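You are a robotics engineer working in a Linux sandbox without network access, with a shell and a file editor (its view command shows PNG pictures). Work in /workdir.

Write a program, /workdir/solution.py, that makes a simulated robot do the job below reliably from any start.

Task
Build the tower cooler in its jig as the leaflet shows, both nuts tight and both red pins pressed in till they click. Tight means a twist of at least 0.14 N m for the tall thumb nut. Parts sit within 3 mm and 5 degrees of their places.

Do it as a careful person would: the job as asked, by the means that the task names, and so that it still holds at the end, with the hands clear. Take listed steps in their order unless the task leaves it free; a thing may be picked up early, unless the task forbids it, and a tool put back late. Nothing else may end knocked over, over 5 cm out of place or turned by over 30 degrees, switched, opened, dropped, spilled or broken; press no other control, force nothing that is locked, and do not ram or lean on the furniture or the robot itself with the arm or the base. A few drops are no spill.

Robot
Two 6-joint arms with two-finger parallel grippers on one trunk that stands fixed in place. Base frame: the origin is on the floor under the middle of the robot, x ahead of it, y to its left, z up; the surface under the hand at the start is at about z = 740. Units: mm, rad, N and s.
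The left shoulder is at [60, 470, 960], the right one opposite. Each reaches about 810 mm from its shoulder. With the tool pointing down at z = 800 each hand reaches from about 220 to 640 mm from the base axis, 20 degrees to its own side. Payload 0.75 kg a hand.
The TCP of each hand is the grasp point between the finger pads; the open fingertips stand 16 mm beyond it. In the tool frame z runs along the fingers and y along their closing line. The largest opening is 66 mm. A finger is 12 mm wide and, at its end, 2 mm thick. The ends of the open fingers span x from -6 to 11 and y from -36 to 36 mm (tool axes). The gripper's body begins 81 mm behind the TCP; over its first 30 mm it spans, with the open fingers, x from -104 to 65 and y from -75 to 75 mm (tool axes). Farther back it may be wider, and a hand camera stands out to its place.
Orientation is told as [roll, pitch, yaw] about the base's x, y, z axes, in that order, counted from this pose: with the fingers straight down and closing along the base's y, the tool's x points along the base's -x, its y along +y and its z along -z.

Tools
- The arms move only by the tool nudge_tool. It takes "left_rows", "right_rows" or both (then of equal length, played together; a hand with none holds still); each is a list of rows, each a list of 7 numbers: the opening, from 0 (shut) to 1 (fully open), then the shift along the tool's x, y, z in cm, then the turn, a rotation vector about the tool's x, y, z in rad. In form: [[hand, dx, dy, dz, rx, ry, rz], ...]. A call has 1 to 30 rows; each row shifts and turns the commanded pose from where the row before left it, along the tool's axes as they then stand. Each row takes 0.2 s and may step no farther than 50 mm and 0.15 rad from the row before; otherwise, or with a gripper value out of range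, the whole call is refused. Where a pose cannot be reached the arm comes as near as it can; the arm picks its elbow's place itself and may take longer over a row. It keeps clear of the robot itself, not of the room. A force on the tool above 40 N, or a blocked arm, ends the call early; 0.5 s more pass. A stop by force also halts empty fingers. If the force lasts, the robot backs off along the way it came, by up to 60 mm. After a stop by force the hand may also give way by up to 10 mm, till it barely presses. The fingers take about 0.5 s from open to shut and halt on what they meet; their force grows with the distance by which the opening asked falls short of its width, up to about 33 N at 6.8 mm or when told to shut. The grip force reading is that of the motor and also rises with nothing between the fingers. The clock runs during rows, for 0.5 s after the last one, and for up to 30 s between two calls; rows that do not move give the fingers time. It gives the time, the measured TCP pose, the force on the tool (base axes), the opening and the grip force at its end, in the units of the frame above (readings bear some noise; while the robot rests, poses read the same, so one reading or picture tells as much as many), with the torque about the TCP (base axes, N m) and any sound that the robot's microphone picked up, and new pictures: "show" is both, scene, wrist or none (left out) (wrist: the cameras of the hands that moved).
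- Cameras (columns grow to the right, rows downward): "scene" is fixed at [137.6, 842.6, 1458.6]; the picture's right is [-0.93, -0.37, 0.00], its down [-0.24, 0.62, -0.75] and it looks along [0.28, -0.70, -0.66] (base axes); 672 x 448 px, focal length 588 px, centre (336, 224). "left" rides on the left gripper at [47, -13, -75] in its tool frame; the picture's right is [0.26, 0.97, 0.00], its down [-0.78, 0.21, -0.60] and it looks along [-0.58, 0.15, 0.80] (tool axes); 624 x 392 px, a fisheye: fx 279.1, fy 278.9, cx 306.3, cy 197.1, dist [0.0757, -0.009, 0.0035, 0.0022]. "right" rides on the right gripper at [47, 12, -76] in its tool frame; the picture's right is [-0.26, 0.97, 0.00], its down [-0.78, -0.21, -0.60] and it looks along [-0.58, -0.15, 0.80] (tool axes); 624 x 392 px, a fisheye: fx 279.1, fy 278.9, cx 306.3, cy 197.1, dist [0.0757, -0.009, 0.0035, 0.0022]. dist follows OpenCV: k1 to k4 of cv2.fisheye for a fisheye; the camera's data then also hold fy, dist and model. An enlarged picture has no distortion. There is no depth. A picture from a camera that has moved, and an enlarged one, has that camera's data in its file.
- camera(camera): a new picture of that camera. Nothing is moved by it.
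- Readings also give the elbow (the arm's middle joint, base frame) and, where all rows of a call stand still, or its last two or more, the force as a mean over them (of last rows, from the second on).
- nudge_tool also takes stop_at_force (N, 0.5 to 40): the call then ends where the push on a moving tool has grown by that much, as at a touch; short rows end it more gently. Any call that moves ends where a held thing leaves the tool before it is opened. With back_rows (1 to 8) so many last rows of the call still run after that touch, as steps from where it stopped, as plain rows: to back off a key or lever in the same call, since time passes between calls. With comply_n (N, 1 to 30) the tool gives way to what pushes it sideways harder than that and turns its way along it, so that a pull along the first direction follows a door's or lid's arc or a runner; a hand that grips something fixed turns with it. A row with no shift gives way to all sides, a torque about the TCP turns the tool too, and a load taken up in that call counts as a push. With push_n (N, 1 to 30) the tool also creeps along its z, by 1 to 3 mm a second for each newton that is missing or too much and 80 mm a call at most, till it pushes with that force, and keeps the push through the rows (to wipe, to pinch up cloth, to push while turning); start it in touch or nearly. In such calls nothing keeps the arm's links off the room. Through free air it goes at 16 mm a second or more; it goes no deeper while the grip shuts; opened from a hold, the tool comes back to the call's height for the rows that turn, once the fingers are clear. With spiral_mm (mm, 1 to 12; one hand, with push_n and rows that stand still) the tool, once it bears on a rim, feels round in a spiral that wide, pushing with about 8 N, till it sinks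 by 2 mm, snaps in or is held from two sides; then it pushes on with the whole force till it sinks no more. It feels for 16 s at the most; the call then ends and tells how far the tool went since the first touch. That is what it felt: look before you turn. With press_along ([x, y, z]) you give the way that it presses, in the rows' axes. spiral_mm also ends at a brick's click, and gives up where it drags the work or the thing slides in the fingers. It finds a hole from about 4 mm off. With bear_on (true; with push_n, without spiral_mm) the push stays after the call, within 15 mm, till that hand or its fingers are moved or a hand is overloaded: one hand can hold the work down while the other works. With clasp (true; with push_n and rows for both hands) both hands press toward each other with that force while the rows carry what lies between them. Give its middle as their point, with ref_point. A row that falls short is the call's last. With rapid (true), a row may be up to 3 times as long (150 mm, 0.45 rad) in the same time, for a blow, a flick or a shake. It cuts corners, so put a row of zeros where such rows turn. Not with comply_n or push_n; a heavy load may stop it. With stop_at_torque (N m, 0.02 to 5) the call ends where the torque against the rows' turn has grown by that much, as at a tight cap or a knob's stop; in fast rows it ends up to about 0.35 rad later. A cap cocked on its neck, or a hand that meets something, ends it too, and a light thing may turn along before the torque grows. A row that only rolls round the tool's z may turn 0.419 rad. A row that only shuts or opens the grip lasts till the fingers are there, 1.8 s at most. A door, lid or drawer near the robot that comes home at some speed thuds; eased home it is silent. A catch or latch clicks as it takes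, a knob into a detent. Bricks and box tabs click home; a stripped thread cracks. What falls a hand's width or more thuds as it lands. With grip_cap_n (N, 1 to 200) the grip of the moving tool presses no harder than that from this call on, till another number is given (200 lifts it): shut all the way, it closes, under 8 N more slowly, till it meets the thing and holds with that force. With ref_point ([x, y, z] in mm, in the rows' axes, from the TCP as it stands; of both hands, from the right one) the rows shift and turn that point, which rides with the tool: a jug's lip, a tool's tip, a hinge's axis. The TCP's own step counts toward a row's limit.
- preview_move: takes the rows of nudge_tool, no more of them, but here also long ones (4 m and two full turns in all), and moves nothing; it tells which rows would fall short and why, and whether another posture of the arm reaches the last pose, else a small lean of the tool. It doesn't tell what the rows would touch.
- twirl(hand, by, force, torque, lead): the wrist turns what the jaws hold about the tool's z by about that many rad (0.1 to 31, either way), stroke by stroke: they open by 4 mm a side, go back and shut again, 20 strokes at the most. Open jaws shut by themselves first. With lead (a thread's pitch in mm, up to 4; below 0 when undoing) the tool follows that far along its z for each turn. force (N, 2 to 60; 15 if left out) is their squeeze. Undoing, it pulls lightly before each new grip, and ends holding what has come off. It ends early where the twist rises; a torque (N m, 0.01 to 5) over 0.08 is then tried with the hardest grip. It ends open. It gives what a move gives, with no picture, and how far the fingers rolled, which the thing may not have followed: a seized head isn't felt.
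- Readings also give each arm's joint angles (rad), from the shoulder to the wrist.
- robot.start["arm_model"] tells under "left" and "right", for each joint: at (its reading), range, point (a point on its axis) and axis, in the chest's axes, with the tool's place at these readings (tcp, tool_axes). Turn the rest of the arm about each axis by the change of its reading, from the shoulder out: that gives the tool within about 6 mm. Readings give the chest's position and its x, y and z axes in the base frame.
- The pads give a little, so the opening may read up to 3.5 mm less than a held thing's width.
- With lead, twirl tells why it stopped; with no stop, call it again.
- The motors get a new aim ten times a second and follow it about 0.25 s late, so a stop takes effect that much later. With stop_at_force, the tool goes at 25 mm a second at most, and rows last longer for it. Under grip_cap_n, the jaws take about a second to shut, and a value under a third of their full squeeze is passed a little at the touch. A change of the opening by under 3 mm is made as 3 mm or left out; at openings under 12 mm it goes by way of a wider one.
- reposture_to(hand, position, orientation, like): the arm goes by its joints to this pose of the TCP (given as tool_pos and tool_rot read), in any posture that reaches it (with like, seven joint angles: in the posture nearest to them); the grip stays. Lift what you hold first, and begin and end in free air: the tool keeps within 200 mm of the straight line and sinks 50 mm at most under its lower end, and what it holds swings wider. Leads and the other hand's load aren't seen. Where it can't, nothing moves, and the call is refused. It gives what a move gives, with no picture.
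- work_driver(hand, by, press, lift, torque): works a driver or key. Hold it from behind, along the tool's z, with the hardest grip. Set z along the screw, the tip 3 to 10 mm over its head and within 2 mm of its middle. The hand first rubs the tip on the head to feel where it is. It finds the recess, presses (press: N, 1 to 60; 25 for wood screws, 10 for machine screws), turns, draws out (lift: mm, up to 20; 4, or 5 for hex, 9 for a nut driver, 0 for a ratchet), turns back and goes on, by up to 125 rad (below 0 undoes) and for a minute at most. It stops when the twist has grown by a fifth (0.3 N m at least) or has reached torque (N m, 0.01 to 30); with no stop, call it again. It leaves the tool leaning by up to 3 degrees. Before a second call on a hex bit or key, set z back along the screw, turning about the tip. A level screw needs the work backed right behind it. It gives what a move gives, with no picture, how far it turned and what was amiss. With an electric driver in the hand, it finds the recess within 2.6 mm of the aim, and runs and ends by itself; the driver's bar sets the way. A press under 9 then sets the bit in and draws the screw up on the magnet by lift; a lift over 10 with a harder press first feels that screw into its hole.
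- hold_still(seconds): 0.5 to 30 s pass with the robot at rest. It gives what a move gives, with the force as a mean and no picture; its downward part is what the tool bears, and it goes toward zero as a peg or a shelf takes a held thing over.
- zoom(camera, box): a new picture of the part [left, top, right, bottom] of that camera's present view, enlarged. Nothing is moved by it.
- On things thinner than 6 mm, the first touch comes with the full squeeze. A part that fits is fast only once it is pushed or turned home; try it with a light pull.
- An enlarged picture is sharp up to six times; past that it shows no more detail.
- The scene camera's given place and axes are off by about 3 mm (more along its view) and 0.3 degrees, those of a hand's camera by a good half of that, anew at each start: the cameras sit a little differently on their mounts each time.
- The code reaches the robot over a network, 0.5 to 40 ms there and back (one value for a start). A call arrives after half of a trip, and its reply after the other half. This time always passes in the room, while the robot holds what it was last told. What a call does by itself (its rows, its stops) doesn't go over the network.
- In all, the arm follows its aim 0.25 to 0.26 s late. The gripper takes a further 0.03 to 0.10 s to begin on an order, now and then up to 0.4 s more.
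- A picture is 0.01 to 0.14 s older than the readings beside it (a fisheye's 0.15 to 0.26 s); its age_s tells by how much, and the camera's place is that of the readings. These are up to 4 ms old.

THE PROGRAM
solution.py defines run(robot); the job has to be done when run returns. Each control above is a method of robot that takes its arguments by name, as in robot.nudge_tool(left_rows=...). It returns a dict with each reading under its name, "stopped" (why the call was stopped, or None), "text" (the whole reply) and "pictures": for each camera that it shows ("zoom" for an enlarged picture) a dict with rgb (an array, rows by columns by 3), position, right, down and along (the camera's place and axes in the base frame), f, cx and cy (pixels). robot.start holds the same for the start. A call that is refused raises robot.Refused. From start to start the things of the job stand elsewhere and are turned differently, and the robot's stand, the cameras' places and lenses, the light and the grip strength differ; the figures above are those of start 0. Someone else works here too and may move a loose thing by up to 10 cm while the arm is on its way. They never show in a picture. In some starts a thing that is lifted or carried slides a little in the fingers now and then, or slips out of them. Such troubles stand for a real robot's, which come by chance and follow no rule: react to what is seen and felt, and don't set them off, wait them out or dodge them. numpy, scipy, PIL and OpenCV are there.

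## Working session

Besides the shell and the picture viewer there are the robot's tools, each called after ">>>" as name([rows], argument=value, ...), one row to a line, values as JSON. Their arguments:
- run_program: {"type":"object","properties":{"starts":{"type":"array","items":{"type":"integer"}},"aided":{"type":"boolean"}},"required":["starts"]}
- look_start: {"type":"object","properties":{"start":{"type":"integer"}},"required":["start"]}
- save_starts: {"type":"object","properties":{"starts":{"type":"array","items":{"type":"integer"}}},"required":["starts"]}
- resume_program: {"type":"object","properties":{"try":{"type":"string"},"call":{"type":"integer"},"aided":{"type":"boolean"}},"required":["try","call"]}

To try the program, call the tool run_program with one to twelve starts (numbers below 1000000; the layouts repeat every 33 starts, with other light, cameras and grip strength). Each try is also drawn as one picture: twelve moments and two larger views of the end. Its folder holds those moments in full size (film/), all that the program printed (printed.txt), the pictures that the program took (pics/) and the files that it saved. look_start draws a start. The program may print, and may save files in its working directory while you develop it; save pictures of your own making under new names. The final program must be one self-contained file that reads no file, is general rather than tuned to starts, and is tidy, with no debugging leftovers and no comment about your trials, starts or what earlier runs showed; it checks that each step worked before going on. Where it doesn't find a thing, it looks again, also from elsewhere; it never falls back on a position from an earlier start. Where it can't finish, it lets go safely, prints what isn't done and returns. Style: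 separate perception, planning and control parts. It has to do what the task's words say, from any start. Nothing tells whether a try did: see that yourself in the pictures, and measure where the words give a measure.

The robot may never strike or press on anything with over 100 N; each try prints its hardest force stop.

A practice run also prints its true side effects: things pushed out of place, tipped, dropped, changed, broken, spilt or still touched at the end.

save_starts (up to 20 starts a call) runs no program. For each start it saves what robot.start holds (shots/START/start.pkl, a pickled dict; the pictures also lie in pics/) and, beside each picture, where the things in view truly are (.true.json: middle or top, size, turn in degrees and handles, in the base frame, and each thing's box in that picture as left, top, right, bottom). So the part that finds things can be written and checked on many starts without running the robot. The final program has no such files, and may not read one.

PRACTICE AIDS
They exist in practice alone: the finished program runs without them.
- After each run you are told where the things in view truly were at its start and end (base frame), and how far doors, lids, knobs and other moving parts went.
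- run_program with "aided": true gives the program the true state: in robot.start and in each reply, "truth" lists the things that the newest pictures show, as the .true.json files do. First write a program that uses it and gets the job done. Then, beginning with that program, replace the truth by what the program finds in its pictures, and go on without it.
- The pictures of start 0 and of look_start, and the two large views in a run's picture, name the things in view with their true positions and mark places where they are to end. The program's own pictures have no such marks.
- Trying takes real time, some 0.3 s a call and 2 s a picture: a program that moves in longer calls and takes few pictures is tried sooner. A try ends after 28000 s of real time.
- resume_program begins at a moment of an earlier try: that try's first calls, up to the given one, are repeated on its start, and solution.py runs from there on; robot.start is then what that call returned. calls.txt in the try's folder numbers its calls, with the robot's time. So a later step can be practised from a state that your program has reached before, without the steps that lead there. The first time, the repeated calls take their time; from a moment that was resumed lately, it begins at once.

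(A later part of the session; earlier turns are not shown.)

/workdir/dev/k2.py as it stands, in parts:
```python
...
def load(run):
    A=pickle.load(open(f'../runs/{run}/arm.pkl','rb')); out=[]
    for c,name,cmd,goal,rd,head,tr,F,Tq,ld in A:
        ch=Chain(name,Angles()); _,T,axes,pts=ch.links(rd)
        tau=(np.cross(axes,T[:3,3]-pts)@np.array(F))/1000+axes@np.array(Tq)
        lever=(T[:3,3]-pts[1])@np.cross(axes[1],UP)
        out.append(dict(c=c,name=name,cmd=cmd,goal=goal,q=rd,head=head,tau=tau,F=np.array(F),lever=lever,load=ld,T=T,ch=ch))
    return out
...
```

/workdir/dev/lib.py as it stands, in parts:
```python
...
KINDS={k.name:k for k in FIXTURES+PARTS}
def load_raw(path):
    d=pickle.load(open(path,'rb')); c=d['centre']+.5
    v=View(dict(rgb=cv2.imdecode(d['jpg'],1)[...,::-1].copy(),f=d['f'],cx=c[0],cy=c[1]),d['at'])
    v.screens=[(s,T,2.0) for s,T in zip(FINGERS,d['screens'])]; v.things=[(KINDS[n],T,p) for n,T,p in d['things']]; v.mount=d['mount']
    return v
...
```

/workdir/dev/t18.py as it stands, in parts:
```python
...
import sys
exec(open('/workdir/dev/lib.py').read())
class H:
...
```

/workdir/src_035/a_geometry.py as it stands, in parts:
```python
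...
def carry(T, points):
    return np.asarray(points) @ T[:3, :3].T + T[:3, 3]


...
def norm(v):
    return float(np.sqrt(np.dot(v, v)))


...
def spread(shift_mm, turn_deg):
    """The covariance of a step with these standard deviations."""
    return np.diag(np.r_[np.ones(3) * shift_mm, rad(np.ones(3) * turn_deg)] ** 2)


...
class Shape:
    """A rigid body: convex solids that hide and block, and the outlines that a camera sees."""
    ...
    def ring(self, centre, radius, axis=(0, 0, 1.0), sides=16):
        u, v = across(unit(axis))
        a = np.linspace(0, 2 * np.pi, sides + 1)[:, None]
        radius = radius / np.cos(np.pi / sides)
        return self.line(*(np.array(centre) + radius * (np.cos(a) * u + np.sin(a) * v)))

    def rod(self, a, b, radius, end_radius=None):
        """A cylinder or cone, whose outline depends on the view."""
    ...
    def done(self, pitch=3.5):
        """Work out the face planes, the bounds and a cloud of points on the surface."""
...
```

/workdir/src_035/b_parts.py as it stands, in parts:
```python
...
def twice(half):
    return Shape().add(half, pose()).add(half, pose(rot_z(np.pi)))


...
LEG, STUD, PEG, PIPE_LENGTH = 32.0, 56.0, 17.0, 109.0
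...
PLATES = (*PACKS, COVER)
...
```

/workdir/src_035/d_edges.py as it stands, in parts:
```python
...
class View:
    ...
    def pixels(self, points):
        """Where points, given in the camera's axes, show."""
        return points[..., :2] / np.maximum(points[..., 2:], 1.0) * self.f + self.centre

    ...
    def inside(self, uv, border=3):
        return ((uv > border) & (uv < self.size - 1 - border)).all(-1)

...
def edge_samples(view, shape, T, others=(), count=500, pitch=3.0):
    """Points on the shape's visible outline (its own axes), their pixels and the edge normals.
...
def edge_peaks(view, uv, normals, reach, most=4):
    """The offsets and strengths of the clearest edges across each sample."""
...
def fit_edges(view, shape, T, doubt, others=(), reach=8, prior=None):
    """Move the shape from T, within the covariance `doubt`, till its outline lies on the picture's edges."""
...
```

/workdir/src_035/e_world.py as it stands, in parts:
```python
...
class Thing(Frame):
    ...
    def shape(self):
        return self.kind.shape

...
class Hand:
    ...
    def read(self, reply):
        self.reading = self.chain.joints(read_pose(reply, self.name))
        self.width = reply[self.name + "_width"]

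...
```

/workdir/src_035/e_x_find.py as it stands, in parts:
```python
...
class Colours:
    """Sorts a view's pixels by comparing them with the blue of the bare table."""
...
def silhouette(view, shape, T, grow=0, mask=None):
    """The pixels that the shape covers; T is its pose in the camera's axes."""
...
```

View /workdir/v/m.png

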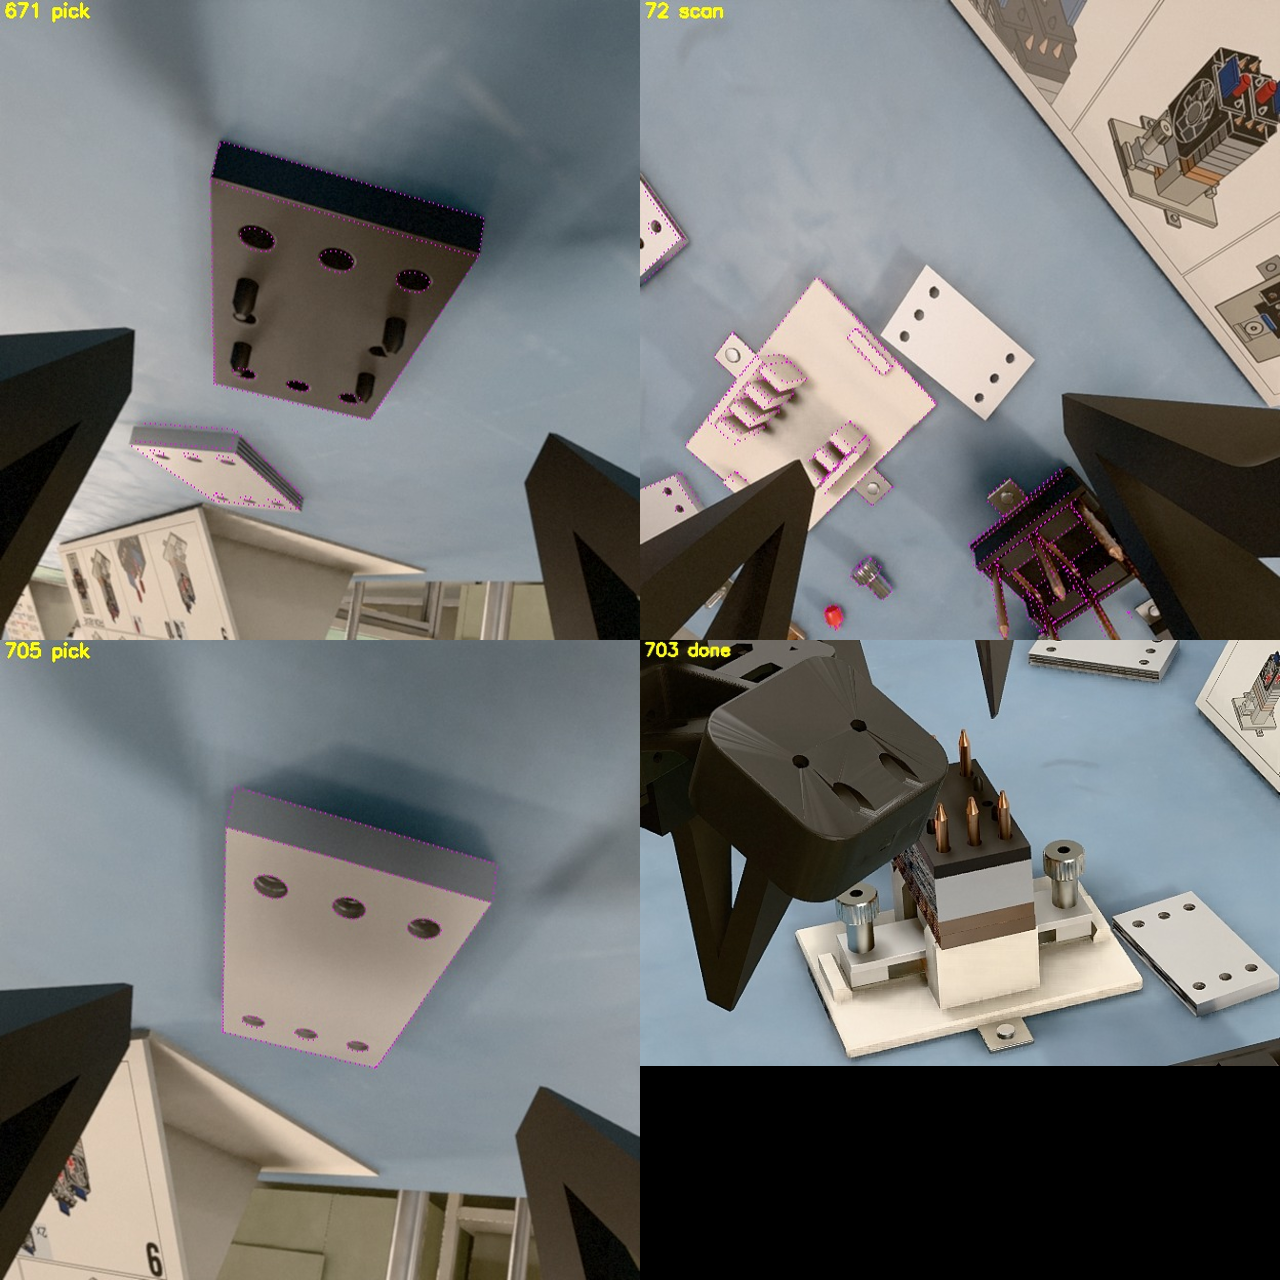

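```bash
cd /workdir; cat src/d_edges.py; sed -n 1,140p dev/x_dbg.py | grep -n "raw" ; ls runs/036_start100/raw | head -8; ls runs/036_start100/raw | wc -l; sed -n 30,70p dev/lib.py
```

```text
# =====================================================================================
# Perception: fitting shapes to the edges of a picture
# =====================================================================================

class View:
    """A pinhole picture. `at` is where its camera is thought to be, in the base frame."""

    BINS = 8

    def __init__(self, picture, at):
        self.rgb = picture["rgb"]
        self.f, self.centre = picture["f"], np.array([picture["cx"], picture["cy"]]) - 0.5
        self.size = np.array(self.rgb.shape[1::-1])
        self.at = at
        self.screens = []
        self.tone = cv2.GaussianBlur(np.sqrt((self.rgb.astype(np.float32) + 6) / 261), (0, 0), 0.8)
        self._maps = {}

    def pixels(self, points):
        """Where points, given in the camera's axes, show."""
        return points[..., :2] / np.maximum(points[..., 2:], 1.0) * self.f + self.centre

    def project(self, points):
        return self.pixels(carry(inv(self.at), points))

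    def inside(self, uv, border=3):
        return ((uv > border) & (uv < self.size - 1 - border)).all(-1)

    def on_level(self, uv, z):
        """The point at height z that shows at the pixel."""
        ray = np.insert((np.asarray(uv, float) - self.centre) / self.f, 2, 1.0, axis=-1) @ self.at[:3, :3].T
        return self.at[:3, 3] + ray * (z - self.at[2, 3]) / np.minimum(ray[..., 2:], -0.05)

    def edge_maps(self, scale):
        """For each edge direction, how clearly such an edge passes near each coarse pixel."""
        if scale not in self._maps:
            tone = cv2.resize(self.tone, None, fx=1 / scale, fy=1 / scale, interpolation=cv2.INTER_AREA)
            gx, gy = (cv2.Sobel(tone, cv2.CV_32F, *d, scale=1 / 8) for d in ((1, 0), (0, 1)))
            c, s = (gx * gx - gy * gy).sum(2), 2 * (gx * gy).sum(2)
            power = np.hypot(c, s) + 1e-9
            clear = power / (power + 0.035 ** 2)
            maps = []
            for a in np.arange(self.BINS) * 2 * np.pi / self.BINS:
                agree = np.maximum((c * np.float32(np.cos(a)) + s * np.float32(np.sin(a))) / power, 0)
                response = cv2.GaussianBlur(clear * agree ** 3, (0, 0), 0.8)
                maps.append(response - 0.6 * cv2.GaussianBlur(response, (0, 0), 4))
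            self._maps[scale] = np.array(maps)
        return self._maps[scale]


def edge_samples(view, shape, T, others=(), count=500, pitch=3.0):
    """Points on the shape's visible outline (its own axes), their pixels and the edge normals.

    T is the shape's pose in the camera's axes; `others` lists (shape, pose, margin) in those axes."""
    eye = inv(T)[:3, 3]
    pieces = shape.outline(eye)
    ends = carry(T, pieces)
    length = np.linalg.norm(np.diff(view.pixels(ends), axis=1)[:, 0], axis=1)
    length = np.minimum(length, 1500) * (ends[..., 2].min(1) > 15)
    total = np.cumsum(length)
    marks = np.arange(0.5, total[-1], max(pitch, total[-1] / (3 * count)))
    index = np.searchsorted(total, marks)
    t = 1 - (total[index] - marks) / length[index]
    along = pieces[index, 1] - pieces[index, 0]
    points = pieces[index, 0] + t[:, None] * along
    seen = carry(T, points)
    uv = view.pixels(seen)
    keep = np.flatnonzero(view.inside(uv))
    keep = keep[~shape.hides(eye, points[keep])]
    for other, U, margin in (*view.screens, *others):
        if len(keep):
            back = inv(U)
            keep = keep[~other.hides(back[:3, 3], carry(back, seen[keep]), margin)]
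    if len(keep) > count:
        keep = keep[np.linspace(0, len(keep) - 1, count).astype(int)]
    tangent = unit(view.pixels(carry(T, points[keep] + 0.01 * unit(along[keep]))) - uv[keep])
    return points[keep], uv[keep], tangent[:, ::-1] * (1, -1)


def edge_peaks(view, uv, normals, reach, most=4):
    """The offsets and strengths of the clearest edges across each sample."""
    offsets = np.arange(-reach - 2, reach + 3, dtype=float)
    profile = 0
    for side in (-1.3, 0, 1.3):
        at = (uv + side * normals[:, ::-1] * (1, -1))[:, None] + offsets[:, None] * normals[:, None]
        profile = profile + cv2.remap(view.tone, at.astype(np.float32), None, cv2.INTER_LINEAR,
                                      borderMode=cv2.BORDER_REPLICATE)
    slope = np.linalg.norm(profile[:, 2:] - profile[:, :-2], axis=2) / 6
    before, here, after = slope[:, :-2], slope[:, 1:-1], slope[:, 2:]
    strength = np.where((here > before) & (here >= after), here, 0)
    place = offsets[2:-2] + np.clip(0.5 * (before - after) / np.minimum(before - 2 * here + after, -1e-6), -.5, .5)
    best = np.argsort(-strength, axis=1)[:, :most]
    strength = np.take_along_axis(strength, best, 1) ** 2
    return np.take_along_axis(place, best, 1), strength / (strength + 0.02 ** 2)


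def edge_slopes(view, T, points, normals):
    """How far each sample moves across its edge for a small step of the shape."""
    seen = carry(T, points)
    g = np.c_[normals, -(normals * seen[:, :2]).sum(1) / seen[:, 2]] * view.f / seen[:, 2:] @ T[:3, :3]
    return np.c_[g, np.cross(points, g)]


class Fit:
    """A fitted pose in the camera's axes, what the picture tells of it, and how well it matches."""

    def __init__(self, T, info=None, score=0.0, samples=0):
        self.T, self.score, self.samples = T, score, samples
        self.info = np.zeros((6, 6)) if info is None else info


def fit_edges(view, shape, T, doubt, others=(), reach=8, prior=None):
    """Move the shape from T, within the covariance `doubt`, till its outline lies on the picture's edges."""
    prior = T if prior is None else prior
    pull = np.linalg.inv(doubt)
    for window in [r for r in (24, 12, 6) if r < 1.5 * reach] + [3]:
        points, uv, normals = edge_samples(view, shape, T, others)
        if len(points) < 12:
            return Fit(T)
        place, strength = edge_peaks(view, uv, normals, window + 1)
        for sigma in window * np.array([0.6, 0.45, 0.33, 0.25, 0.25]):
            moved = ((view.pixels(carry(T, points)) - uv) * normals).sum(1)
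            miss = place - moved[:, None]
            weight = strength * np.exp(-0.5 * (miss / sigma) ** 2)
            share = weight / (weight.sum(1, keepdims=True) + 0.15)
            J = edge_slopes(view, T, points, normals)
            trust = min(1.0, 60 / len(points)) / max(sigma, 0.75) ** 2
            info = J.T @ (J * share.sum(1)[:, None]) * trust
            push = J.T @ (share * miss).sum(1) * trust
            T = T @ step(np.linalg.solve(info + pull, push - pull @ gap(prior, T)))
    return Fit(T, info, float((strength * np.exp(-0.5 * (miss / 1.1) ** 2)).max(1).mean()), len(points))


def bins_of(normals):
    return np.round(np.arctan2(normals[:, 1], normals[:, 0]) * View.BINS / np.pi).astype(int) % View.BINS


class Slider:
    """Slides samples over coarse maps, by up to `reach` pixels."""

    def __init__(self, maps, scale, reach):
        self.scale, self.reach = scale, int(np.ceil(reach / scale))
        wide = np.pad(maps, ((0, 0), *[(2 * self.reach + 1,) * 2] * 2))
        self.windows = np.lib.stride_tricks.sliding_window_view(wide, (2 * self.reach + 1,) * 2, (1, 2))

    def best(self, uv, layers):
        """The best shift of the samples, each on its layer of the maps, and its score."""
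        xy = np.round((uv + 0.5) / self.scale - 0.5).astype(int) + self.reach + 1
        xy = np.clip(xy, 0, np.array(self.windows.shape[2:0:-1]) - 1)
        total = self.windows[layers, xy[:, 1], xy[:, 0]].sum(0)
        row, col = divmod(int(total.argmax()), len(total))
        return np.array([col - self.reach, row - self.reach]) * self.scale, float(total[row, col]) / len(uv)


def slide_match(view, uv, normals, reach, scale):
    return Slider(view.edge_maps(scale), scale, reach).best(uv, bins_of(normals))


def seek(view, shape, T, doubt, others=(), start=None, most=200):
    """Find the shape within the covariance about T: coarsely first, up to `most` pixels from the start."""
    start = T if start is None else start
    points, uv, normals = edge_samples(view, shape, start, others, 200)
    if len(points) < 12:
        return Fit(T)
    J = edge_slopes(view, start, points, normals)
    reach = min(3 * np.sqrt(np.percentile(np.einsum("ij,jk,ik->i", J, doubt, J), 90)), most)
    if reach > 8:
        slide, _ = slide_match(view, uv, normals, reach, 2 if reach < 30 else 4)
        weight = 20 / len(points)
        start = start @ step(np.linalg.solve(weight * J.T @ J + np.linalg.inv(doubt), weight * J.T @ (normals @ slide)))
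    return fit_edges(view, shape, start, doubt, others, min(reach, 12), T)
21:    os.makedirs('raw',exist_ok=True)
22:    pickle.dump(dict(jpg=cv2.imencode('.jpg',v.rgb[...,::-1],[1,95])[1],f=v.f,centre=v.centre,at=v.at,things=shown,screens=[T for _,T,_ in v.screens],hand=v.hand.name,mount=v.hand.mount.T),open('raw/%04d_%s%d.pkl'%(_ST['calls'],tag,_ST['views']%10),'wb'))
0007_calibrate1.pkl
0010_calibrate2.pkl
0012_calibrate3.pkl
0027_calibrate4.pkl
0030_calibrate5.pkl
0032_calibrate6.pkl
0040_survey0.pkl
0040_survey1.pkl
147
def overlay(world,v,things=None):
    im=gam(v.rgb,.7).copy()
    for t in things or world.things:
        if isinstance(t.parent,Hand) and t.parent is not v.hand: continue
        T=world.expect(v,t)[0]
        try: draw(im,v,t.shape,T,world.in_front(v,t.shape,T,(t,)))
        except Exception as e: pass
    return im
def load_ck(path):
    g=globals(); src=open('/workdir/dev/x_dbg.py').read(); keep={k:g[k] for k in ('debug','debug_view','show') if k in g}
    exec(src,g); g.update(keep); return load_state(path,None)
def plot(panels,n=3,fn='/workdir/v/m.png',W=430,H=300):
    """panels: (title,[(xs,ys,colour[,line])...][,xlim,ylim])"""
    ims=[]; C=dict(r=(220,0,0),g=(0,150,0),b=(0,0,230),k=(0,0,0),m=(200,0,200),o=(255,140,0),c=(0,170,170))
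    for p in panels:
        im=np.full((H,W,3),255,'u1'); X=np.concatenate([np.asarray(s[0],float) for s in p[1]]); Y=np.concatenate([np.asarray(s[1],float) for s in p[1]])
        xl=p[2] if len(p)>2 and p[2] else (X.min(),X.max()+1e-9); yl=p[3] if len(p)>3 and p[3] else (Y.min(),Y.max()+1e-9)
        f=lambda x,y:(int(40+(x-xl[0])/(xl[1]-xl[0])*(W-50)),int(H-22-(y-yl[0])/(yl[1]-yl[0])*(H-42)))
        for lim,hor in((xl,0),(yl,1)):
            st=10**np.floor(np.log10((lim[1]-lim[0])/3)); st*=5 if (lim[1]-lim[0])/st>20 else 2 if (lim[1]-lim[0])/st>9 else 1
            for v in np.arange(np.ceil(lim[0]/st)*st,lim[1],st):
                a,b=(f(xl[0],v),f(xl[1],v)) if hor else (f(v,yl[0]),f(v,yl[1])); cv2.line(im,a,b,(225,225,225))
                cv2.putText(im,'%g'%round(v,6),(2,a[1]+4) if hor else (a[0]-10,H-6),0,.38,(0,0,0))
        for s in p[1]:
            pts=[f(x,y) for x,y in zip(s[0],s[1]) if np.isfinite(x+y)]
            for q in pts: cv2.circle(im,q,1 if len(pts)>150 else 2,C[s[2]],-1)
            if len(s)>3: cv2.polylines(im,[np.array(pts)],False,C[s[2]])
        cv2.putText(im,p[0],(50,14),0,.5,(0,0,0)); ims.append(im)
    mont(ims,n,fn)
KINDS={k.name:k for k in FIXTURES+PARTS}
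def load_raw(path):
    d=pickle.load(open(path,'rb')); c=d['centre']+.5
    v=View(dict(rgb=cv2.imdecode(d['jpg'],1)[...,::-1].copy(),f=d['f'],cx=c[0],cy=c[1]),d['at'])
    v.screens=[(s,T,2.0) for s,T in zip(FINGERS,d['screens'])]; v.things=[(KINDS[n],T,p) for n,T,p in d['things']]; v.mount=d['mount']
    return v
def load_drop(path):
    job=load_ck(path); views=[]
    for d in job.views:
        c=d['centre']+.5
        v=View(dict(rgb=cv2.imdecode(d['jpg'],1)[...,::-1].copy(),f=d['f'],cx=c[0],cy=c[1]),None)
        v.screens=[(s,T,2.0) for s,T in zip(FINGERS,d['screens'])]; v.reading=d['reading']; v.truth=d['truth']
```

```bash
cd /workdir; sed -n 12,24p dev/x_dbg.py; cat > /tmp/p.py <<'E'
exec(open('/workdir/dev/lib.py').read())
import glob
half = Shape().ring((PEG, 0, 8), 2.85)
for y in (-15, 15):
    half.rod((PEG, y, 8), (PEG, y, 13), 2.45).rod((PEG, y, 13), (PEG, y, 16), 2.45, 1.0)
PEGS=twice(half).done(3.5)
rows=[]
for f in sorted(glob.glob('/workdir/runs/03[456]_start*/raw/*_pick*.pkl')+glob.glob('/workdir/runs/03[456]_start*/raw/*_survey*.pkl')):
    d=pickle.load(open(f,'rb'))
    if not any(KINDS[n] in PLATES for n,T,p in d['things']): continue
    v=load_raw(f); col=None
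    for k,T,p in v.things:
        if k not in PLATES or (v.at@T)[2,3]>750: continue
        m=carry(T,k.shape.middle)
        if m[2]<30 or not v.inside(v.pixels(carry(T,k.shape.corners))).mean()>.7: continue
        if 'pick' in f and norm(v.pixels(m)-v.size/2)>90: continue
        fit=fit_edges(v,k.shape,T,spread((2,2,2),(2,2,2)))
        if fit.score<.45: continue
        _,uv,n=edge_samples(v,PEGS,fit.T)
        if len(uv)<12: continue
        pl,st=edge_peaks(v,uv,n,2); s=st.max(1)
        rows.append((k.name,'pick' in f,s.mean(),np.median(s),len(uv),v.f/m[2],f))
pickle.dump(rows,open('/tmp/pegs.pkl','wb'))
for pick in (True,False):
  for k in PLATES:
    a=np.array([r[2:6] for r in rows if r[0]==k.name and r[1]==pick]); print(pick,k,len(a),'mean',np.percentile(a[:,0],[0,5,50,95,99,100]),'med',np.percentile(a[:,1],[0,5,50,95,99,100]),'px/mm',np.percentile(a[:,3],[0,50,100]))
for r in sorted([r for r in rows if r[0]!='cover'],key=lambda r:-r[2])[:8]: print(r)
for r in sorted([r for r in rows if r[0]=='cover'],key=lambda r:r[2])[:8]: print(r)
E
timeout 550 python3 /tmp/p.py
```

```text
        T=world.expect(v,t)[0]
        m=carry(T,t.shape.middle)
        if m[2]<0 or np.abs(v.pixels(m)-312).max()>312+t.shape.radius*v.f/max(m[2],20): continue
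        shown.append((t.kind.name,T,'held' if t.parent is v.hand else t.parent and t.parent.kind.name))
        P,uv,n=edge_samples(v,t.shape,T,world.in_front(v,t.shape,T,(t,)),count=500,pitch=5)
        for x,y in uv.round().astype(int): im[y:y+2,x:x+1]=(0,255,0) if t.parent is v.hand else (255,0,255)
    cv2.putText(im,'%d %s'%(_ST['calls'],tag),(4,16),0,.6,(255,255,0),2)
    os.makedirs('ov',exist_ok=True); _ST['views']+=1
    cv2.imwrite('ov/%04d_%s%d.jpg'%(_ST['calls'],tag,_ST['views']%10),im[...,::-1],[1,92])
    os.makedirs('raw',exist_ok=True)
    pickle.dump(dict(jpg=cv2.imencode('.jpg',v.rgb[...,::-1],[1,95])[1],f=v.f,centre=v.centre,at=v.at,things=shown,screens=[T for _,T,_ in v.screens],hand=v.hand.name,mount=v.hand.mount.T),open('raw/%04d_%s%d.pkl'%(_ST['calls'],tag,_ST['views']%10),'wb'))
class Spy:
    def __init__(self,robot): self.r=robot; self.start=robot.start; self.Refused=robot.Refused
True copper pack 86 mean [0.01 0.01 0.05 0.17 0.23 0.34] med [0.   0.01 0.03 0.1  0.16 0.25] px/mm [3.41 3.87 4.04]
True aluminium pack 208 mean [0.   0.   0.02 0.08 0.12 0.96] med [0.   0.   0.01 0.03 0.07 0.98] px/mm [3.55 3.88 4.08]
True cover 41 mean [0.54 0.69 0.9  0.98 0.98 0.99] med [0.54 0.76 0.96 0.99 0.99 0.99] px/mm [3.52 3.85 3.99]
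False copper pack 164 mean [0.01 0.01 0.06 0.15 0.23 0.29] med [0.   0.01 0.04 0.1  0.12 0.14] px/mm [0.77 1.05 1.5 ]
False aluminium pack 417 mean [0.   0.   0.02 0.11 0.14 0.22] med [0.   0.   0.01 0.06 0.13 0.18] px/mm [0.76 1.05 1.53]
False cover 81 mean [0.58 0.66 0.9  0.98 0.98 0.98] med [0.59 0.76 0.96 0.99 0.99 0.99] px/mm [0.76 1.11 1.48]
('aluminium pack', True, np.float32(0.9610586), np.float32(0.9782221), 110, np.float64(3.908077890645723), '/workdir/runs/036_start100/raw/0671_pick2.pkl')
('copper pack', True, np.float32(0.33923495), np.float32(0.25223213), 47, np.float64(3.7998523448604735), '/workdir/runs/034_start69/raw/0473_pick9.pkl')
('copper pack', False, np.float32(0.28512624), np.float32(0.13578598), 13, np.float64(0.8660078813212969), '/workdir/runs/035_start99/raw/0036_survey2.pkl')
('copper pack', False, np.float32(0.27853522), np.float32(0.071030386), 13, np.float64(0.865612372524477), '/workdir/runs/036_start99/raw/0036_survey2.pkl')
('aluminium pack', False, np.float32(0.2159238), np.float32(0.17925872), 18, np.float64(1.0192962512267334), '/workdir/runs/035_start113/raw/0037_survey8.pkl')
('copper pack', True, np.float32(0.20727882), np.float32(0.14601173), 69, np.float64(3.864521927222135), '/workdir/runs/035_start140/raw/0495_pick6.pkl')
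('copper pack', False, np.float32(0.20263761), np.float32(0.11663514), 25, np.float64(0.9220417723794534), '/workdir/runs/034_start71/raw/0037_survey0.pkl')
('copper pack', True, np.float32(0.1891391), np.float32(0.14350492), 50, np.float64(3.7693128138508953), '/workdir/runs/036_start135/raw/0521_pick4.pkl')
('cover', True, np.float32(0.5414672), np.float32(0.54459655), 66, np.float64(3.7911512310578357), '/workdir/runs/035_start106/raw/0699_pick8.pkl')
('cover', False, np.float32(0.5782529), np.float32(0.6766256), 20, np.float64(1.1390354950983803), '/workdir/runs/036_start142/raw/0037_survey9.pkl')
('cover', False, np.float32(0.60350776), np.float32(0.5919433), 18, np.float64(1.029892886002141), '/workdir/runs/036_start145/raw/0037_survey9.pkl')
('cover', False, np.float32(0.6305573), np.float32(0.6216068), 18, np.float64(1.0275010614148885), '/workdir/runs/035_start112/raw/0037_survey9.pkl')
('cover', False, np.float32(0.6380826), np.float32(0.8153827), 20, np.float64(1.112738225866864), '/workdir/runs/034_start83/raw/0037_survey7.pkl')
('cover', False, np.float32(0.6561819), np.float32(0.7732867), 24, np.float64(1.290304282289825), '/workdir/runs/034_start83/raw/0037_survey8.pkl')
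('cover', True, np.float32(0.6604343), np.float32(0.7566171), 67, np.float64(3.8716155875392406), '/workdir/runs/036_start102/raw/0655_pick5.pkl')
('cover', False, np.float32(0.66079473), np.float32(0.82046), 21, np.float64(1.1600142369642013), '/workdir/runs/035_start113/raw/0037_survey8.pkl')
```

```bash
cd /workdir; cat > /tmp/p.py <<'E'
exec(open('/workdir/dev/lib.py').read())
import glob
rows=[]
for f in sorted(glob.glob('/workdir/runs/03[01456]_start*/raw/*_pick*.pkl')):
    d=pickle.load(open(f,'rb'))
    if not any(KINDS[n] in PLATES for n,T,p in d['things']): continue
    v=load_raw(f); col=None
    for k,T,p in v.things:
        if k not in PLATES or (v.at@T)[2,3]>750: continue
        m=carry(T,k.shape.middle)
        if m[2]<30 or norm(v.pixels(m)-v.size/2)>90: continue
        col=col or Colours(v); sh=silhouette(v,k.shape,T)>0
        for s,U,_ in v.screens: sh&=silhouette(v,s,U,8)==0
        rows.append((k.name,round(float(np.percentile(col.warmth[sh],70)-col.white),2),round(float(np.median(col.light[sh])),2),f[14:]))
for k in PLATES:
    a=np.array([r[1:3] for r in rows if r[0]==k.name]); print(k,len(a),np.percentile(a[:,0],[0,1,5,50,95,99,100]),np.percentile(a[:,1],[0,5,50,95,100]))
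for r in sorted(r for r in rows if r[0]=='copper pack')[:6]: print(r)
for r in sorted(r for r in rows if r[0]=='aluminium pack')[-6:]: print(r)
E
timeout 550 python3 /tmp/p.py; sed -n 1,110p src/e_world.py
```

```text
copper pack 163 [-0.36 -0.08  0.25  0.75  1.35  1.43  1.52] [-0.63 -0.37  0.15  0.64  0.84]
aluminium pack 345 [-0.41 -0.13 -0.1  -0.04  0.09  0.93  1.14] [-0.49 -0.06  0.38  0.62  0.83]
cover 67 [-0.24 -0.2  -0.14  0.06  0.28  0.37  0.38] [-1.9  -1.7  -1.21 -0.3   0.07]
('copper pack', -0.36, 0.05, '036_start105/raw/0577_pick8.pkl')
('copper pack', -0.08, -0.38, '031_start8/raw/0617_pick7.pkl')
('copper pack', -0.08, 0.29, '031_start8/raw/0591_pick3.pkl')
('copper pack', -0.05, 0.2, '031_start8/raw/0609_pick4.pkl')
('copper pack', -0.04, -0.13, '031_start8/raw/0635_pick8.pkl')
('copper pack', 0.16, 0.25, '036_start105/raw/0543_pick4.pkl')
('aluminium pack', 0.9, -0.31, '031_start8/raw/0959_pick5.pkl')
('aluminium pack', 0.93, -0.32, '031_start8/raw/0850_pick5.pkl')
('aluminium pack', 0.93, -0.32, '031_start8/raw/0873_pick9.pkl')
('aluminium pack', 0.93, -0.32, '031_start8/raw/0919_pick7.pkl')
('aluminium pack', 0.94, -0.33, '031_start8/raw/0896_pick3.pkl')
('aluminium pack', 1.14, -0.29, '031_start8/raw/0982_pick0.pkl')


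# =====================================================================================
# Perception: a Kalman filter over the arms' errors and the things' poses
# =====================================================================================

class Angles:
    """Errors of the six joints' readings."""

    def __init__(self):
        self.value = np.zeros(6)

    def correct(self, change):
        self.value = self.value + change


class Frame:
    """A pose that the filter corrects."""

    def __init__(self, T):
        self.T = T

    def correct(self, change):
        self.T = self.T @ step(change)


class Thing(Frame):
    """Its pose is told in the base frame, or in that of its parent: a hand or a fixture."""

    def __init__(self, kind, T):
        super().__init__(T)
        self.kind, self.parent, self.home, self.thread, self.tints = kind, None, None, None, []

    @property
    def shape(self):
        return self.kind.shape

    def where(self):
        return self.T if self.parent is None else self.parent.where() @ self.T

    def middle(self):
        return carry(self.where(), self.shape.middle)

    def top_spots(self):
        """Points on its upper side where a fingertip can bear on it."""
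        cloud, middle = carry(self.where(), self.shape.cloud), self.middle()
        along = self.where()[:3, np.ptp(self.shape.corners, axis=0).argmax()] * (1, 1, 0)
        sides = (0, -0.4, 0.4) if self.kind in PLATES else (0,)
        spots = [middle + along * side * self.shape.radius for side in sides]
        if self.kind is PIPE:
            spots = carry(self.where(), [(0, 0, 3), (0, LEG, 45), (0, -LEG, 45)])
        return [np.r_[spot[:2], height_near(cloud, spot, 6)] for spot in spots]


class Hand:
    """What is known of one hand: its readings, their errors, its camera's mount and its load."""

    OFFSET = np.diag(rad([0.7, 0.5, 0.5, 3.0, 3.0, 3.0]) ** 2)
    SLOP = np.diag(rad([0.06, 0.06, 0.08, 0.25, 0.25, 0.25]) ** 2)
    MOUNT = spread(1.5, 0.2)

    def __init__(self, name, start):
        self.name, self.lens = name, start["pictures"][name]
        self.given_mount = inv(read_pose(start, name)) @ camera_pose(self.lens)
        self.offset, self.slop, self.mount = Angles(), Angles(), Frame(self.given_mount)
        self.chain = Chain(name, self.offset)
        self.read(start)
        self.slop_at, self.load, self.shunned = self.reading, None, []

    def read(self, reply):
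        self.reading = self.chain.joints(read_pose(reply, self.name))
        self.width = reply[self.name + "_width"]

    def error(self):
        return self.offset.value + self.slop.value

    def joints(self):
        return self.reading + self.error()

    def where(self):
        return self.chain.pose(self.joints())


def on_table(T, shift_mm, turn_deg, loose=0.15):
    """The covariance of a thing at T that may slide and turn on the table."""
    axes = np.kron(np.eye(2), T[:3, :3].T)
    return axes @ np.diag(np.r_[shift_mm, shift_mm, loose, rad([loose, loose, turn_deg])] ** 2) @ axes.T


class World:
    """All that is known of the scene, with one covariance for all of it."""

    MISFIT = spread(0.2, 0.2)

    def __init__(self, start):
        self.unknowns, self.P, self.things = [], np.zeros((0, 0)), []
        self.hands = [Hand(name, start) for name in ("left", "right")]
        for hand in self.hands:
            self.distrust(hand)

    def distrust(self, hand):
        """Forget all that has been learnt about the hand's errors."""
        hand.offset.value, hand.slop.value, hand.mount.T = np.zeros(6), np.zeros(6), hand.given_mount
        for unknown, doubt in ((hand.offset, hand.OFFSET), (hand.slop, hand.SLOP), (hand.mount, hand.MOUNT)):
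            self.renew(unknown, doubt)

    def renew(self, unknown, doubt):
        """Forget what ties the unknown to all others, and give it this covariance."""
        if unknown not in self.unknowns:
            unknown.slot = slice(len(self.P), len(self.P) + 6)
```

```bash
cd /workdir; sed -n '446,470p;495,506p;585,662p' runs/036_start115/log.txt | cut -c1-170; grep -h "stroke\|screw" runs/03[0-6]_start{16,49,82,115,148}/log.txt
```

```text
[376 546] jig fit 0.52 221 [509.18   3.93 740.07]
[376 546] seated fit 0.67 183 [ 0.4  0.2  5.3 -0.2 -0.7 -1.6]
[376 546] stroke 31 597 -0.5 3.0655896816813883
[376 546] screw left 25.0 26.132882286802168
[378 554] jig fit 0.42 151 [509.21   3.92 740.06]
[378 554] pick fit thumb nut 0.56 163 [-0.2  0.1  0.8  0.2  0.8 -0.3]
[379 555]   eased [ 2.2  -0.58  4.47] 0.7
[380 556]   eased [2.07 0.03 5.64] 0.8
[381 557]   eased [ 0.7  -0.1   2.93] 1.1
[382 557]   eased [ 1.06 -0.25  2.39] 0.1
[383 558]   eased [-0.34  1.35  0.18] 0.6
[384 559]   eased [ 0.7  -0.2   0.85] 0.6
[385 560]   centre [-0.18  0.67 -0.08] [-0.02  0.   -0.   -0.   -0.03  0.  ] [-0.04  2.09  0.01  0.31  0.41  0.18]
[386 561]   centre [-2.3  -2.32 -2.8 ] [ 0.04  0.   -0.27  0.02  0.18  0.  ] [-0.15  1.99  0.85 -0.03 -0.31 -0.36]
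[387 562]   centre [-1.6   2.16 -1.98] [-0.01  0.   -0.45  0.01  0.26  0.  ] [ 0.07  1.86  1.16  0.03 -0.42  0.51]
[388 564]   centre [-3.01  0.82 -2.57] [-0.05  0.   -0.68  0.01  0.36  0.  ] [ 0.15  1.86  1.46 -0.2  -0.55  0.  ]
[389 565]   centre [1.47 0.39 1.72] [-0.07  0.   -0.52 -0.    0.21  0.  ] [ 0.1   1.74  0.96 -0.01 -0.23  0.31]
[390 566]   centre [-1.58  0.43 -1.61] [-0.09  0.   -0.67 -0.    0.31  0.  ] [ 0.14  1.8   1.44 -0.1  -0.59 -0.49]
[391 567]   centre [0.91 0.29 1.04] [-0.11  0.   -0.57 -0.01  0.22  0.  ] [ 0.12  1.7   1.2   0.03 -0.4   0.62]
[392 568]   centre [ 0.38  0.43 -0.34] [-0.12  0.   -0.6  -0.01  0.31  0.  ] [ 0.13  1.89  1.    0.01 -0.43 -0.53]
[393 570] wrung 6.3 25 0.036 20.9 17.6 [ 2.1 -2.9  0.5] False
[394 571]   centre [-0.06 -0.01 -1.11] [-0.13  0.   -0.7  -0.01  0.49  0.  ] [ 0.12  2.03  0.92 -0.01 -0.48 -0.59]
[395 573] wrung 6.24 25 0.073 20.9 17.6 [ 2.5 -3.8  1. ] False
[396 574]   centre [6.66 1.27 7.78] [-0.13  0.    0.01 -0.03 -0.04  0.  ] [ 0.14  1.71 -0.33  0.    0.59  0.05]
[397 576] wrung 6.18 25 0.023 18.1 0.8 [ 0.8 -2.3 -1.1] False
[422 611]   centre [-0.36 -0.39 -0.13] [-0.08  0.    0.37 -0.04 -0.57  0.  ] [ 0.12  1.36  1.17 -0.17 -0.36 -0.51]
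[423 613] wrung 5.41 25 0.101 17.9 0.6 [-6.9  3.3 -0.7] False
[424 614]   centre [0.54 0.62 1.49] [-0.1   0.    0.51 -0.05 -0.76  0.  ] [ 0.18  1.05  1.49 -0.16 -0.49 -0.11]
[425 616] wrung 5.35 25 0.017 18.2 0.9 [-9.1  4.7 -0.3] False
[426 617]   centre [2.61 0.07 2.75] [-0.09  0.    0.77 -0.06 -0.94  0.  ] [ 0.08  1.12  0.91  0.03 -0.19 -0.58]
[427 618] wrung 5.29 25 0.146 0.0 25.0 [ 2.4 -9.8  2.4] False
[428 620] twists 5.29 0.15 [0.11]
[430 621] jig fit 0.58 141 [509.2    3.94 740.07]
[430 621] pick fit thumb nut 0.08 159 [0. 0. 0. 0. 0. 0.]
[431 622]   eased [-0.99  1.35  4.72] 3.7
[432 623]   eased [-0.67 -0.88  2.27] 2.4
[433 624]   eased [-1.59  0.07 -1.5 ] 0.6
[512 724]   centre [5.15 0.65 3.81] [-0.06  0.    0.99 -0.06 -1.07  0.  ] [ 0.05  1.13  0.6   0.15 -0.3  -0.69]
[513 725] wrung 3.69 25 0.06 17.4 0.9 [ 4.3 -4.7  1.5] False
[514 727]   centre [ 0.6  -0.42  1.11] [-0.04  0.    1.09 -0.06 -1.2   0.  ] [ 0.04  1.08  1.   -0.03 -0.24 -0.35]
[515 728] wrung 3.63 25 0.055 17.5 0.5 [-6.6  3.3  0.2] False
[516 730]   centre [2.9  0.31 3.06] [-0.04  0.    1.37 -0.07 -1.4   0.  ] [ 0.06  1.    0.62 -0.   -0.06 -0.7 ]
[517 731] wrung 3.57 25 0.045 17.8 1.2 [-0.9 -3.1  1.1] False
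[518 732]   centre [-0.84 -0.19 -0.67] [-0.03  0.    1.31 -0.07 -1.38  0.  ] [ 0.05  1.22  0.71  0.   -0.01 -0.59]
[519 734] wrung 3.51 25 0.072 18.1 0.2 [-2.7  0.8 -0.2] False
[520 736]   centre [-1.49 -1.01 -2.73] [-0.02  0.    1.05 -0.05 -1.07  0.  ] [-0.06  1.12  1.49  0.22 -0.92 -0.43]
[521 737] wrung 3.45 25 0.075 18.1 0.0 [-4.   1.8  0. ] False
[522 738]   centre [1.22 0.79 1.27] [-0.03  0.    1.17 -0.06 -1.15  0.  ] [ 0.09  1.18  0.66 -0.02 -0.15 -0.63]
[523 740] wrung 3.39 25 0.059 17.4 0.7 [-2.6  0.9  1. ] False
[524 742]   centre [ 0.76 -1.09  0.43] [ 0.    0.    1.21 -0.05 -1.15  0.  ] [ 0.    1.16  0.79 -0.16 -0.33 -0.3 ]
[525 743] wrung 3.34 25 0.016 17.5 0.7 [ 0.7 -1.2  0.1] False
[526 745]   centre [0.01 0.99 0.15] [-0.03  0.    1.23 -0.06 -1.17  0.  ] [ 0.09  1.33  0.44  0.03  0.05 -0.48]
[527 746] wrung 3.28 25 0.147 0.0 25.6 [-9.9  2.3 -1.6] False
[528 747] twists 3.28 0.15 [0.11]
[530 749] jig fit 0.49 153 [509.19   3.95 740.07]
[530 749] pick fit thumb nut 0.06 161 [0. 0. 0. 0. 0. 0.]
[531 750]   eased [-0.41 -0.6   2.29] 2.4
[532 750]   eased [-1.45 -2.18  0.09] 1.0
[533 751]   eased [-1.88 -0.34 -1.49] 0.7
[534 752]   eased [-1.89  1.78 -2.29] 1.1
[535 752]   eased [ 0.16  0.68 -0.62] 0.6
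[536 753]   eased [ 0.07  0.72 -0.43] 0.7
[537 754]   centre [ 0.39 -0.75 -0.16] [ 0.02  0.   -0.02  0.01  0.1   0.  ] [-0.05  1.94  0.4   0.03 -0.22  0.22]
[538 755]   centre [ 0.97 -0.53  0.83] [0.04 0.   0.06 0.01 0.06 0.  ] [-0.06  1.96  0.16 -0.05 -0.   -0.7 ]
[539 756]   centre [-0.31 -0.55 -0.54] [0.05 0.   0.01 0.02 0.14 0.  ] [-0.09  1.9   0.54 -0.03 -0.38  0.39]
[540 758]   centre [-0.91 -0.32 -0.6 ] [ 0.06  0.   -0.05  0.02  0.14  0.  ] [-0.11  1.83  0.77  0.11 -0.41 -0.57]
[541 759] wrung 3.28 25 0.126 0.0 26.1 [ 0.3 -5.9 -1.1] False
[542 760] twists 3.28 0.15 [0.11 0.11]
[544 762] jig fit 0.57 151 [509.18   3.96 740.07]
[544 762] pick fit thumb nut 0.07 170 [0. 0. 0. 0. 0. 0.]
[545 762]   eased [0.54 1.16 4.06] 2.4
[546 763]   eased [-0.53 -0.35  3.51] 1.9
[547 764]   eased [-0.34 -0.3  -2.24] 0.4
[548 765]   eased [-1.01  1.13 -2.61] 0.2
[549 765]   eased [-0.28  0.42 -2.14] 0.3
[550 766]   eased [ 0.37 -0.52 -1.54] 0.2
[551 767]   centre [-0.77 -0.47 -2.92] [ 0.01  0.   -0.27  0.02  0.42  0.  ] [-0.03  2.57 -0.34 -0.06  0.1   0.42]
[552 768]   centre [ 0.2  -2.37  0.46] [ 0.09  0.   -0.24  0.03  0.36  0.  ] [-0.24  2.19  0.03  0.09  0.16 -0.73]
[553 769]   centre [ 0.53 -0.89  1.51] [ 0.11  0.   -0.1   0.03  0.21  0.  ] [-0.15  2.11 -0.09 -0.03  0.31  0.17]
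[554 771]   centre [-0.92 -0.71 -0.73] [ 0.13  0.   -0.17  0.04  0.23  0.  ] [-0.16  2.18  0.13 -0.04  0.15 -0.1 ]
[555 772]   centre [-2.14 -0.58 -2.28] [ 0.14  0.   -0.38  0.05  0.38  0.  ] [-0.17  2.18  0.56 -0.04 -0.19  0.61]
[556 773] wrung 3.28 4 0.064 0.0 26.2 [-0.9 -2.1 -2.4] False
[557 774] twists 3.28 0.15 [0.11 0.11 0.11]
[559 775] jig fit 0.52 149 [509.14   3.97 740.07]
[559 775] pick fit thumb nut 0.06 164 [0. 0. 0. 0. 0. 0.]
[560 776]   eased [-0.09  1.04  4.27] 3.0
[561 777]   eased [-0.73 -0.33  3.85] 2.4
[562 778]   eased [-1.27 -0.1  -0.83] 1.2
[563 778]   eased [-1.62  0.96 -1.89] 1.2
[564 779]   eased [-0.16  0.59 -2.29] 0.8
[565 780]   eased [ 0.49  0.26 -1.28] 1.0
[566 781]   centre [-2.06  0.34 -3.01] [ 0.    0.   -0.28  0.01  0.27  0.  ] [-0.03  2.48 -0.12  0.04  0.3   0.39]
[567 782]   centre [-3.15 -2.68 -2.39] [ 0.07  0.   -0.5   0.04  0.31  0.  ] [-0.15  2.41  0.19 -0.19  0.44 -0.28]
[568 783]   centre [-2.57  1.47 -2.58] [ 0.05  0.   -0.74  0.04  0.42  0.  ] [-0.06  2.31  0.67  0.1   0.04  0.51]
[569 784]   centre [-0.86  0.45 -1.32] [ 0.03  0.   -0.86  0.04  0.54  0.  ] [-0.05  2.26  0.74  0.14 -0.23 -0.52]
[570 786]   centre [-1.41  0.52 -0.97] [ 0.03  0.   -0.94  0.04  0.54  0.  ] [-0.04  2.25  0.79  0.02 -0.05  0.56]
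[571 787]   centre [3.27 1.11 3.58] [ 0.01  0.   -0.62  0.03  0.32  0.  ] [ 0.    1.98  0.42  0.06  0.03 -0.34]
[572 788]   centre [ 2.89 -1.08  2.2 ] [ 0.02  0.   -0.41  0.02  0.29  0.  ] [-0.01  2.31 -0.31 -0.06  0.34  0.12]
[573 790]   centre [-1.84 -0.42 -3.18] [ 0.01  0.   -0.71  0.03  0.62  0.  ] [-0.04  2.18  1.02  0.07 -0.75 -0.44]
[574 790]   centre [1.41 0.04 1.56] [ 0.02  0.   -0.57  0.03  0.51  0.  ] [-0.05  2.19  0.2   0.04  0.   -0.2 ]
[575 792] wrung 3.28 25 0.122 0.0 25.9 [  4.2 -10.8   1.8] False
[576 793] twists 3.28 0.15 [0.11 0.11 0.11 0.11]
[577 794] TROUBLE Mishap('the nut has not become tight') 
[580 796] jig fit 0.49 193 [509.2    3.99 740.08]
[580 796] seated fit 0.23 152 [-0.   0.   6.3  0.   0.   0. ]
[582 801] jig fit 0.62 500 [509.19   3.91 740.08]
[582 801] seated fit 0.13 168 [-0.   0.   6.3  0.   0.   0. ]
[584 804] jig fit 0.64 467 [509.18   3.92 740.08]
[584 804] seated fit 0.12 175 [-0.   0.   6.3  0.   0.   0. ]
[587 812] jig fit 0.62 500 [509.27   3.97 740.08]
[587 812] seated fit 0.15 187 [-0.   0.   6.3  0.   0.   0. ]
[590 822] jig fit 0.65 488 [509.23   3.93 740.08]
[590 822] seated fit 0.26 144 [0. 0. 0. 0. 0. 0.]
[590 822] TROUBLE Misplaced('the thumb nut is not where it was') 
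[596 836] blob [258.  33.] 346 thumb nut 0.67 0.69 [ 707. -102.]
[246 296] stroke 25.5 580 2 22.46373560390196
[247 303] screw left 165.0 9.10081776845581
[404 586] stroke 31 597 -0.5 2.929504257316171
[404 586] screw left 25.0 27.19941176733532
[745 1018] stroke 31 597 -0.5 3.0655896816813883
[745 1018] screw left 25.0 26.143981314314875
[223 272] stroke 25.5 580 2 22.46373560390196
[224 279] screw left 165.0 9.007028423981815
[372 560] stroke 31 597 -0.5 3.0655896816813883
[372 560] screw left 25.0 26.02219145472934
[432 654] stroke 31 597 -0.5 3.0655896816813883
[432 654] screw left 25.0 26.011340402066473
[249 315] stroke 25.5 580 2 22.46373560390196
[250 322] screw left 165.0 8.92079541985919
[400 596] stroke 31 597 -0.5 3.0655896816813883
[400 596] screw left 25.0 25.928578459888275
[530 771] stroke 31 597 -0.5 3.0655896816813883
[530 771] screw left 25.0 25.922289779228752
[225 264] stroke 25.5 580 2 22.46373560390196
[226 270] screw left 165.0 9.104980777492274
[376 546] stroke 31 597 -0.5 3.0655896816813883
[376 546] screw left 25.0 26.132882286802168
[272 363] stroke 25.5 580 2 22.46373560390196
[273 368] screw left 165.0 9.067481084147659
[434 647] stroke 31 597 -0.5 3.0655896816813883
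[434 647] screw left 25.0 26.102903226497222
[508 755] stroke 31 597 -0.5 3.0655896816813883
[508 755] screw left 25.0 26.085701011559465grep: runs/03[0-6]_start16/log.txt: No such file or directory
```

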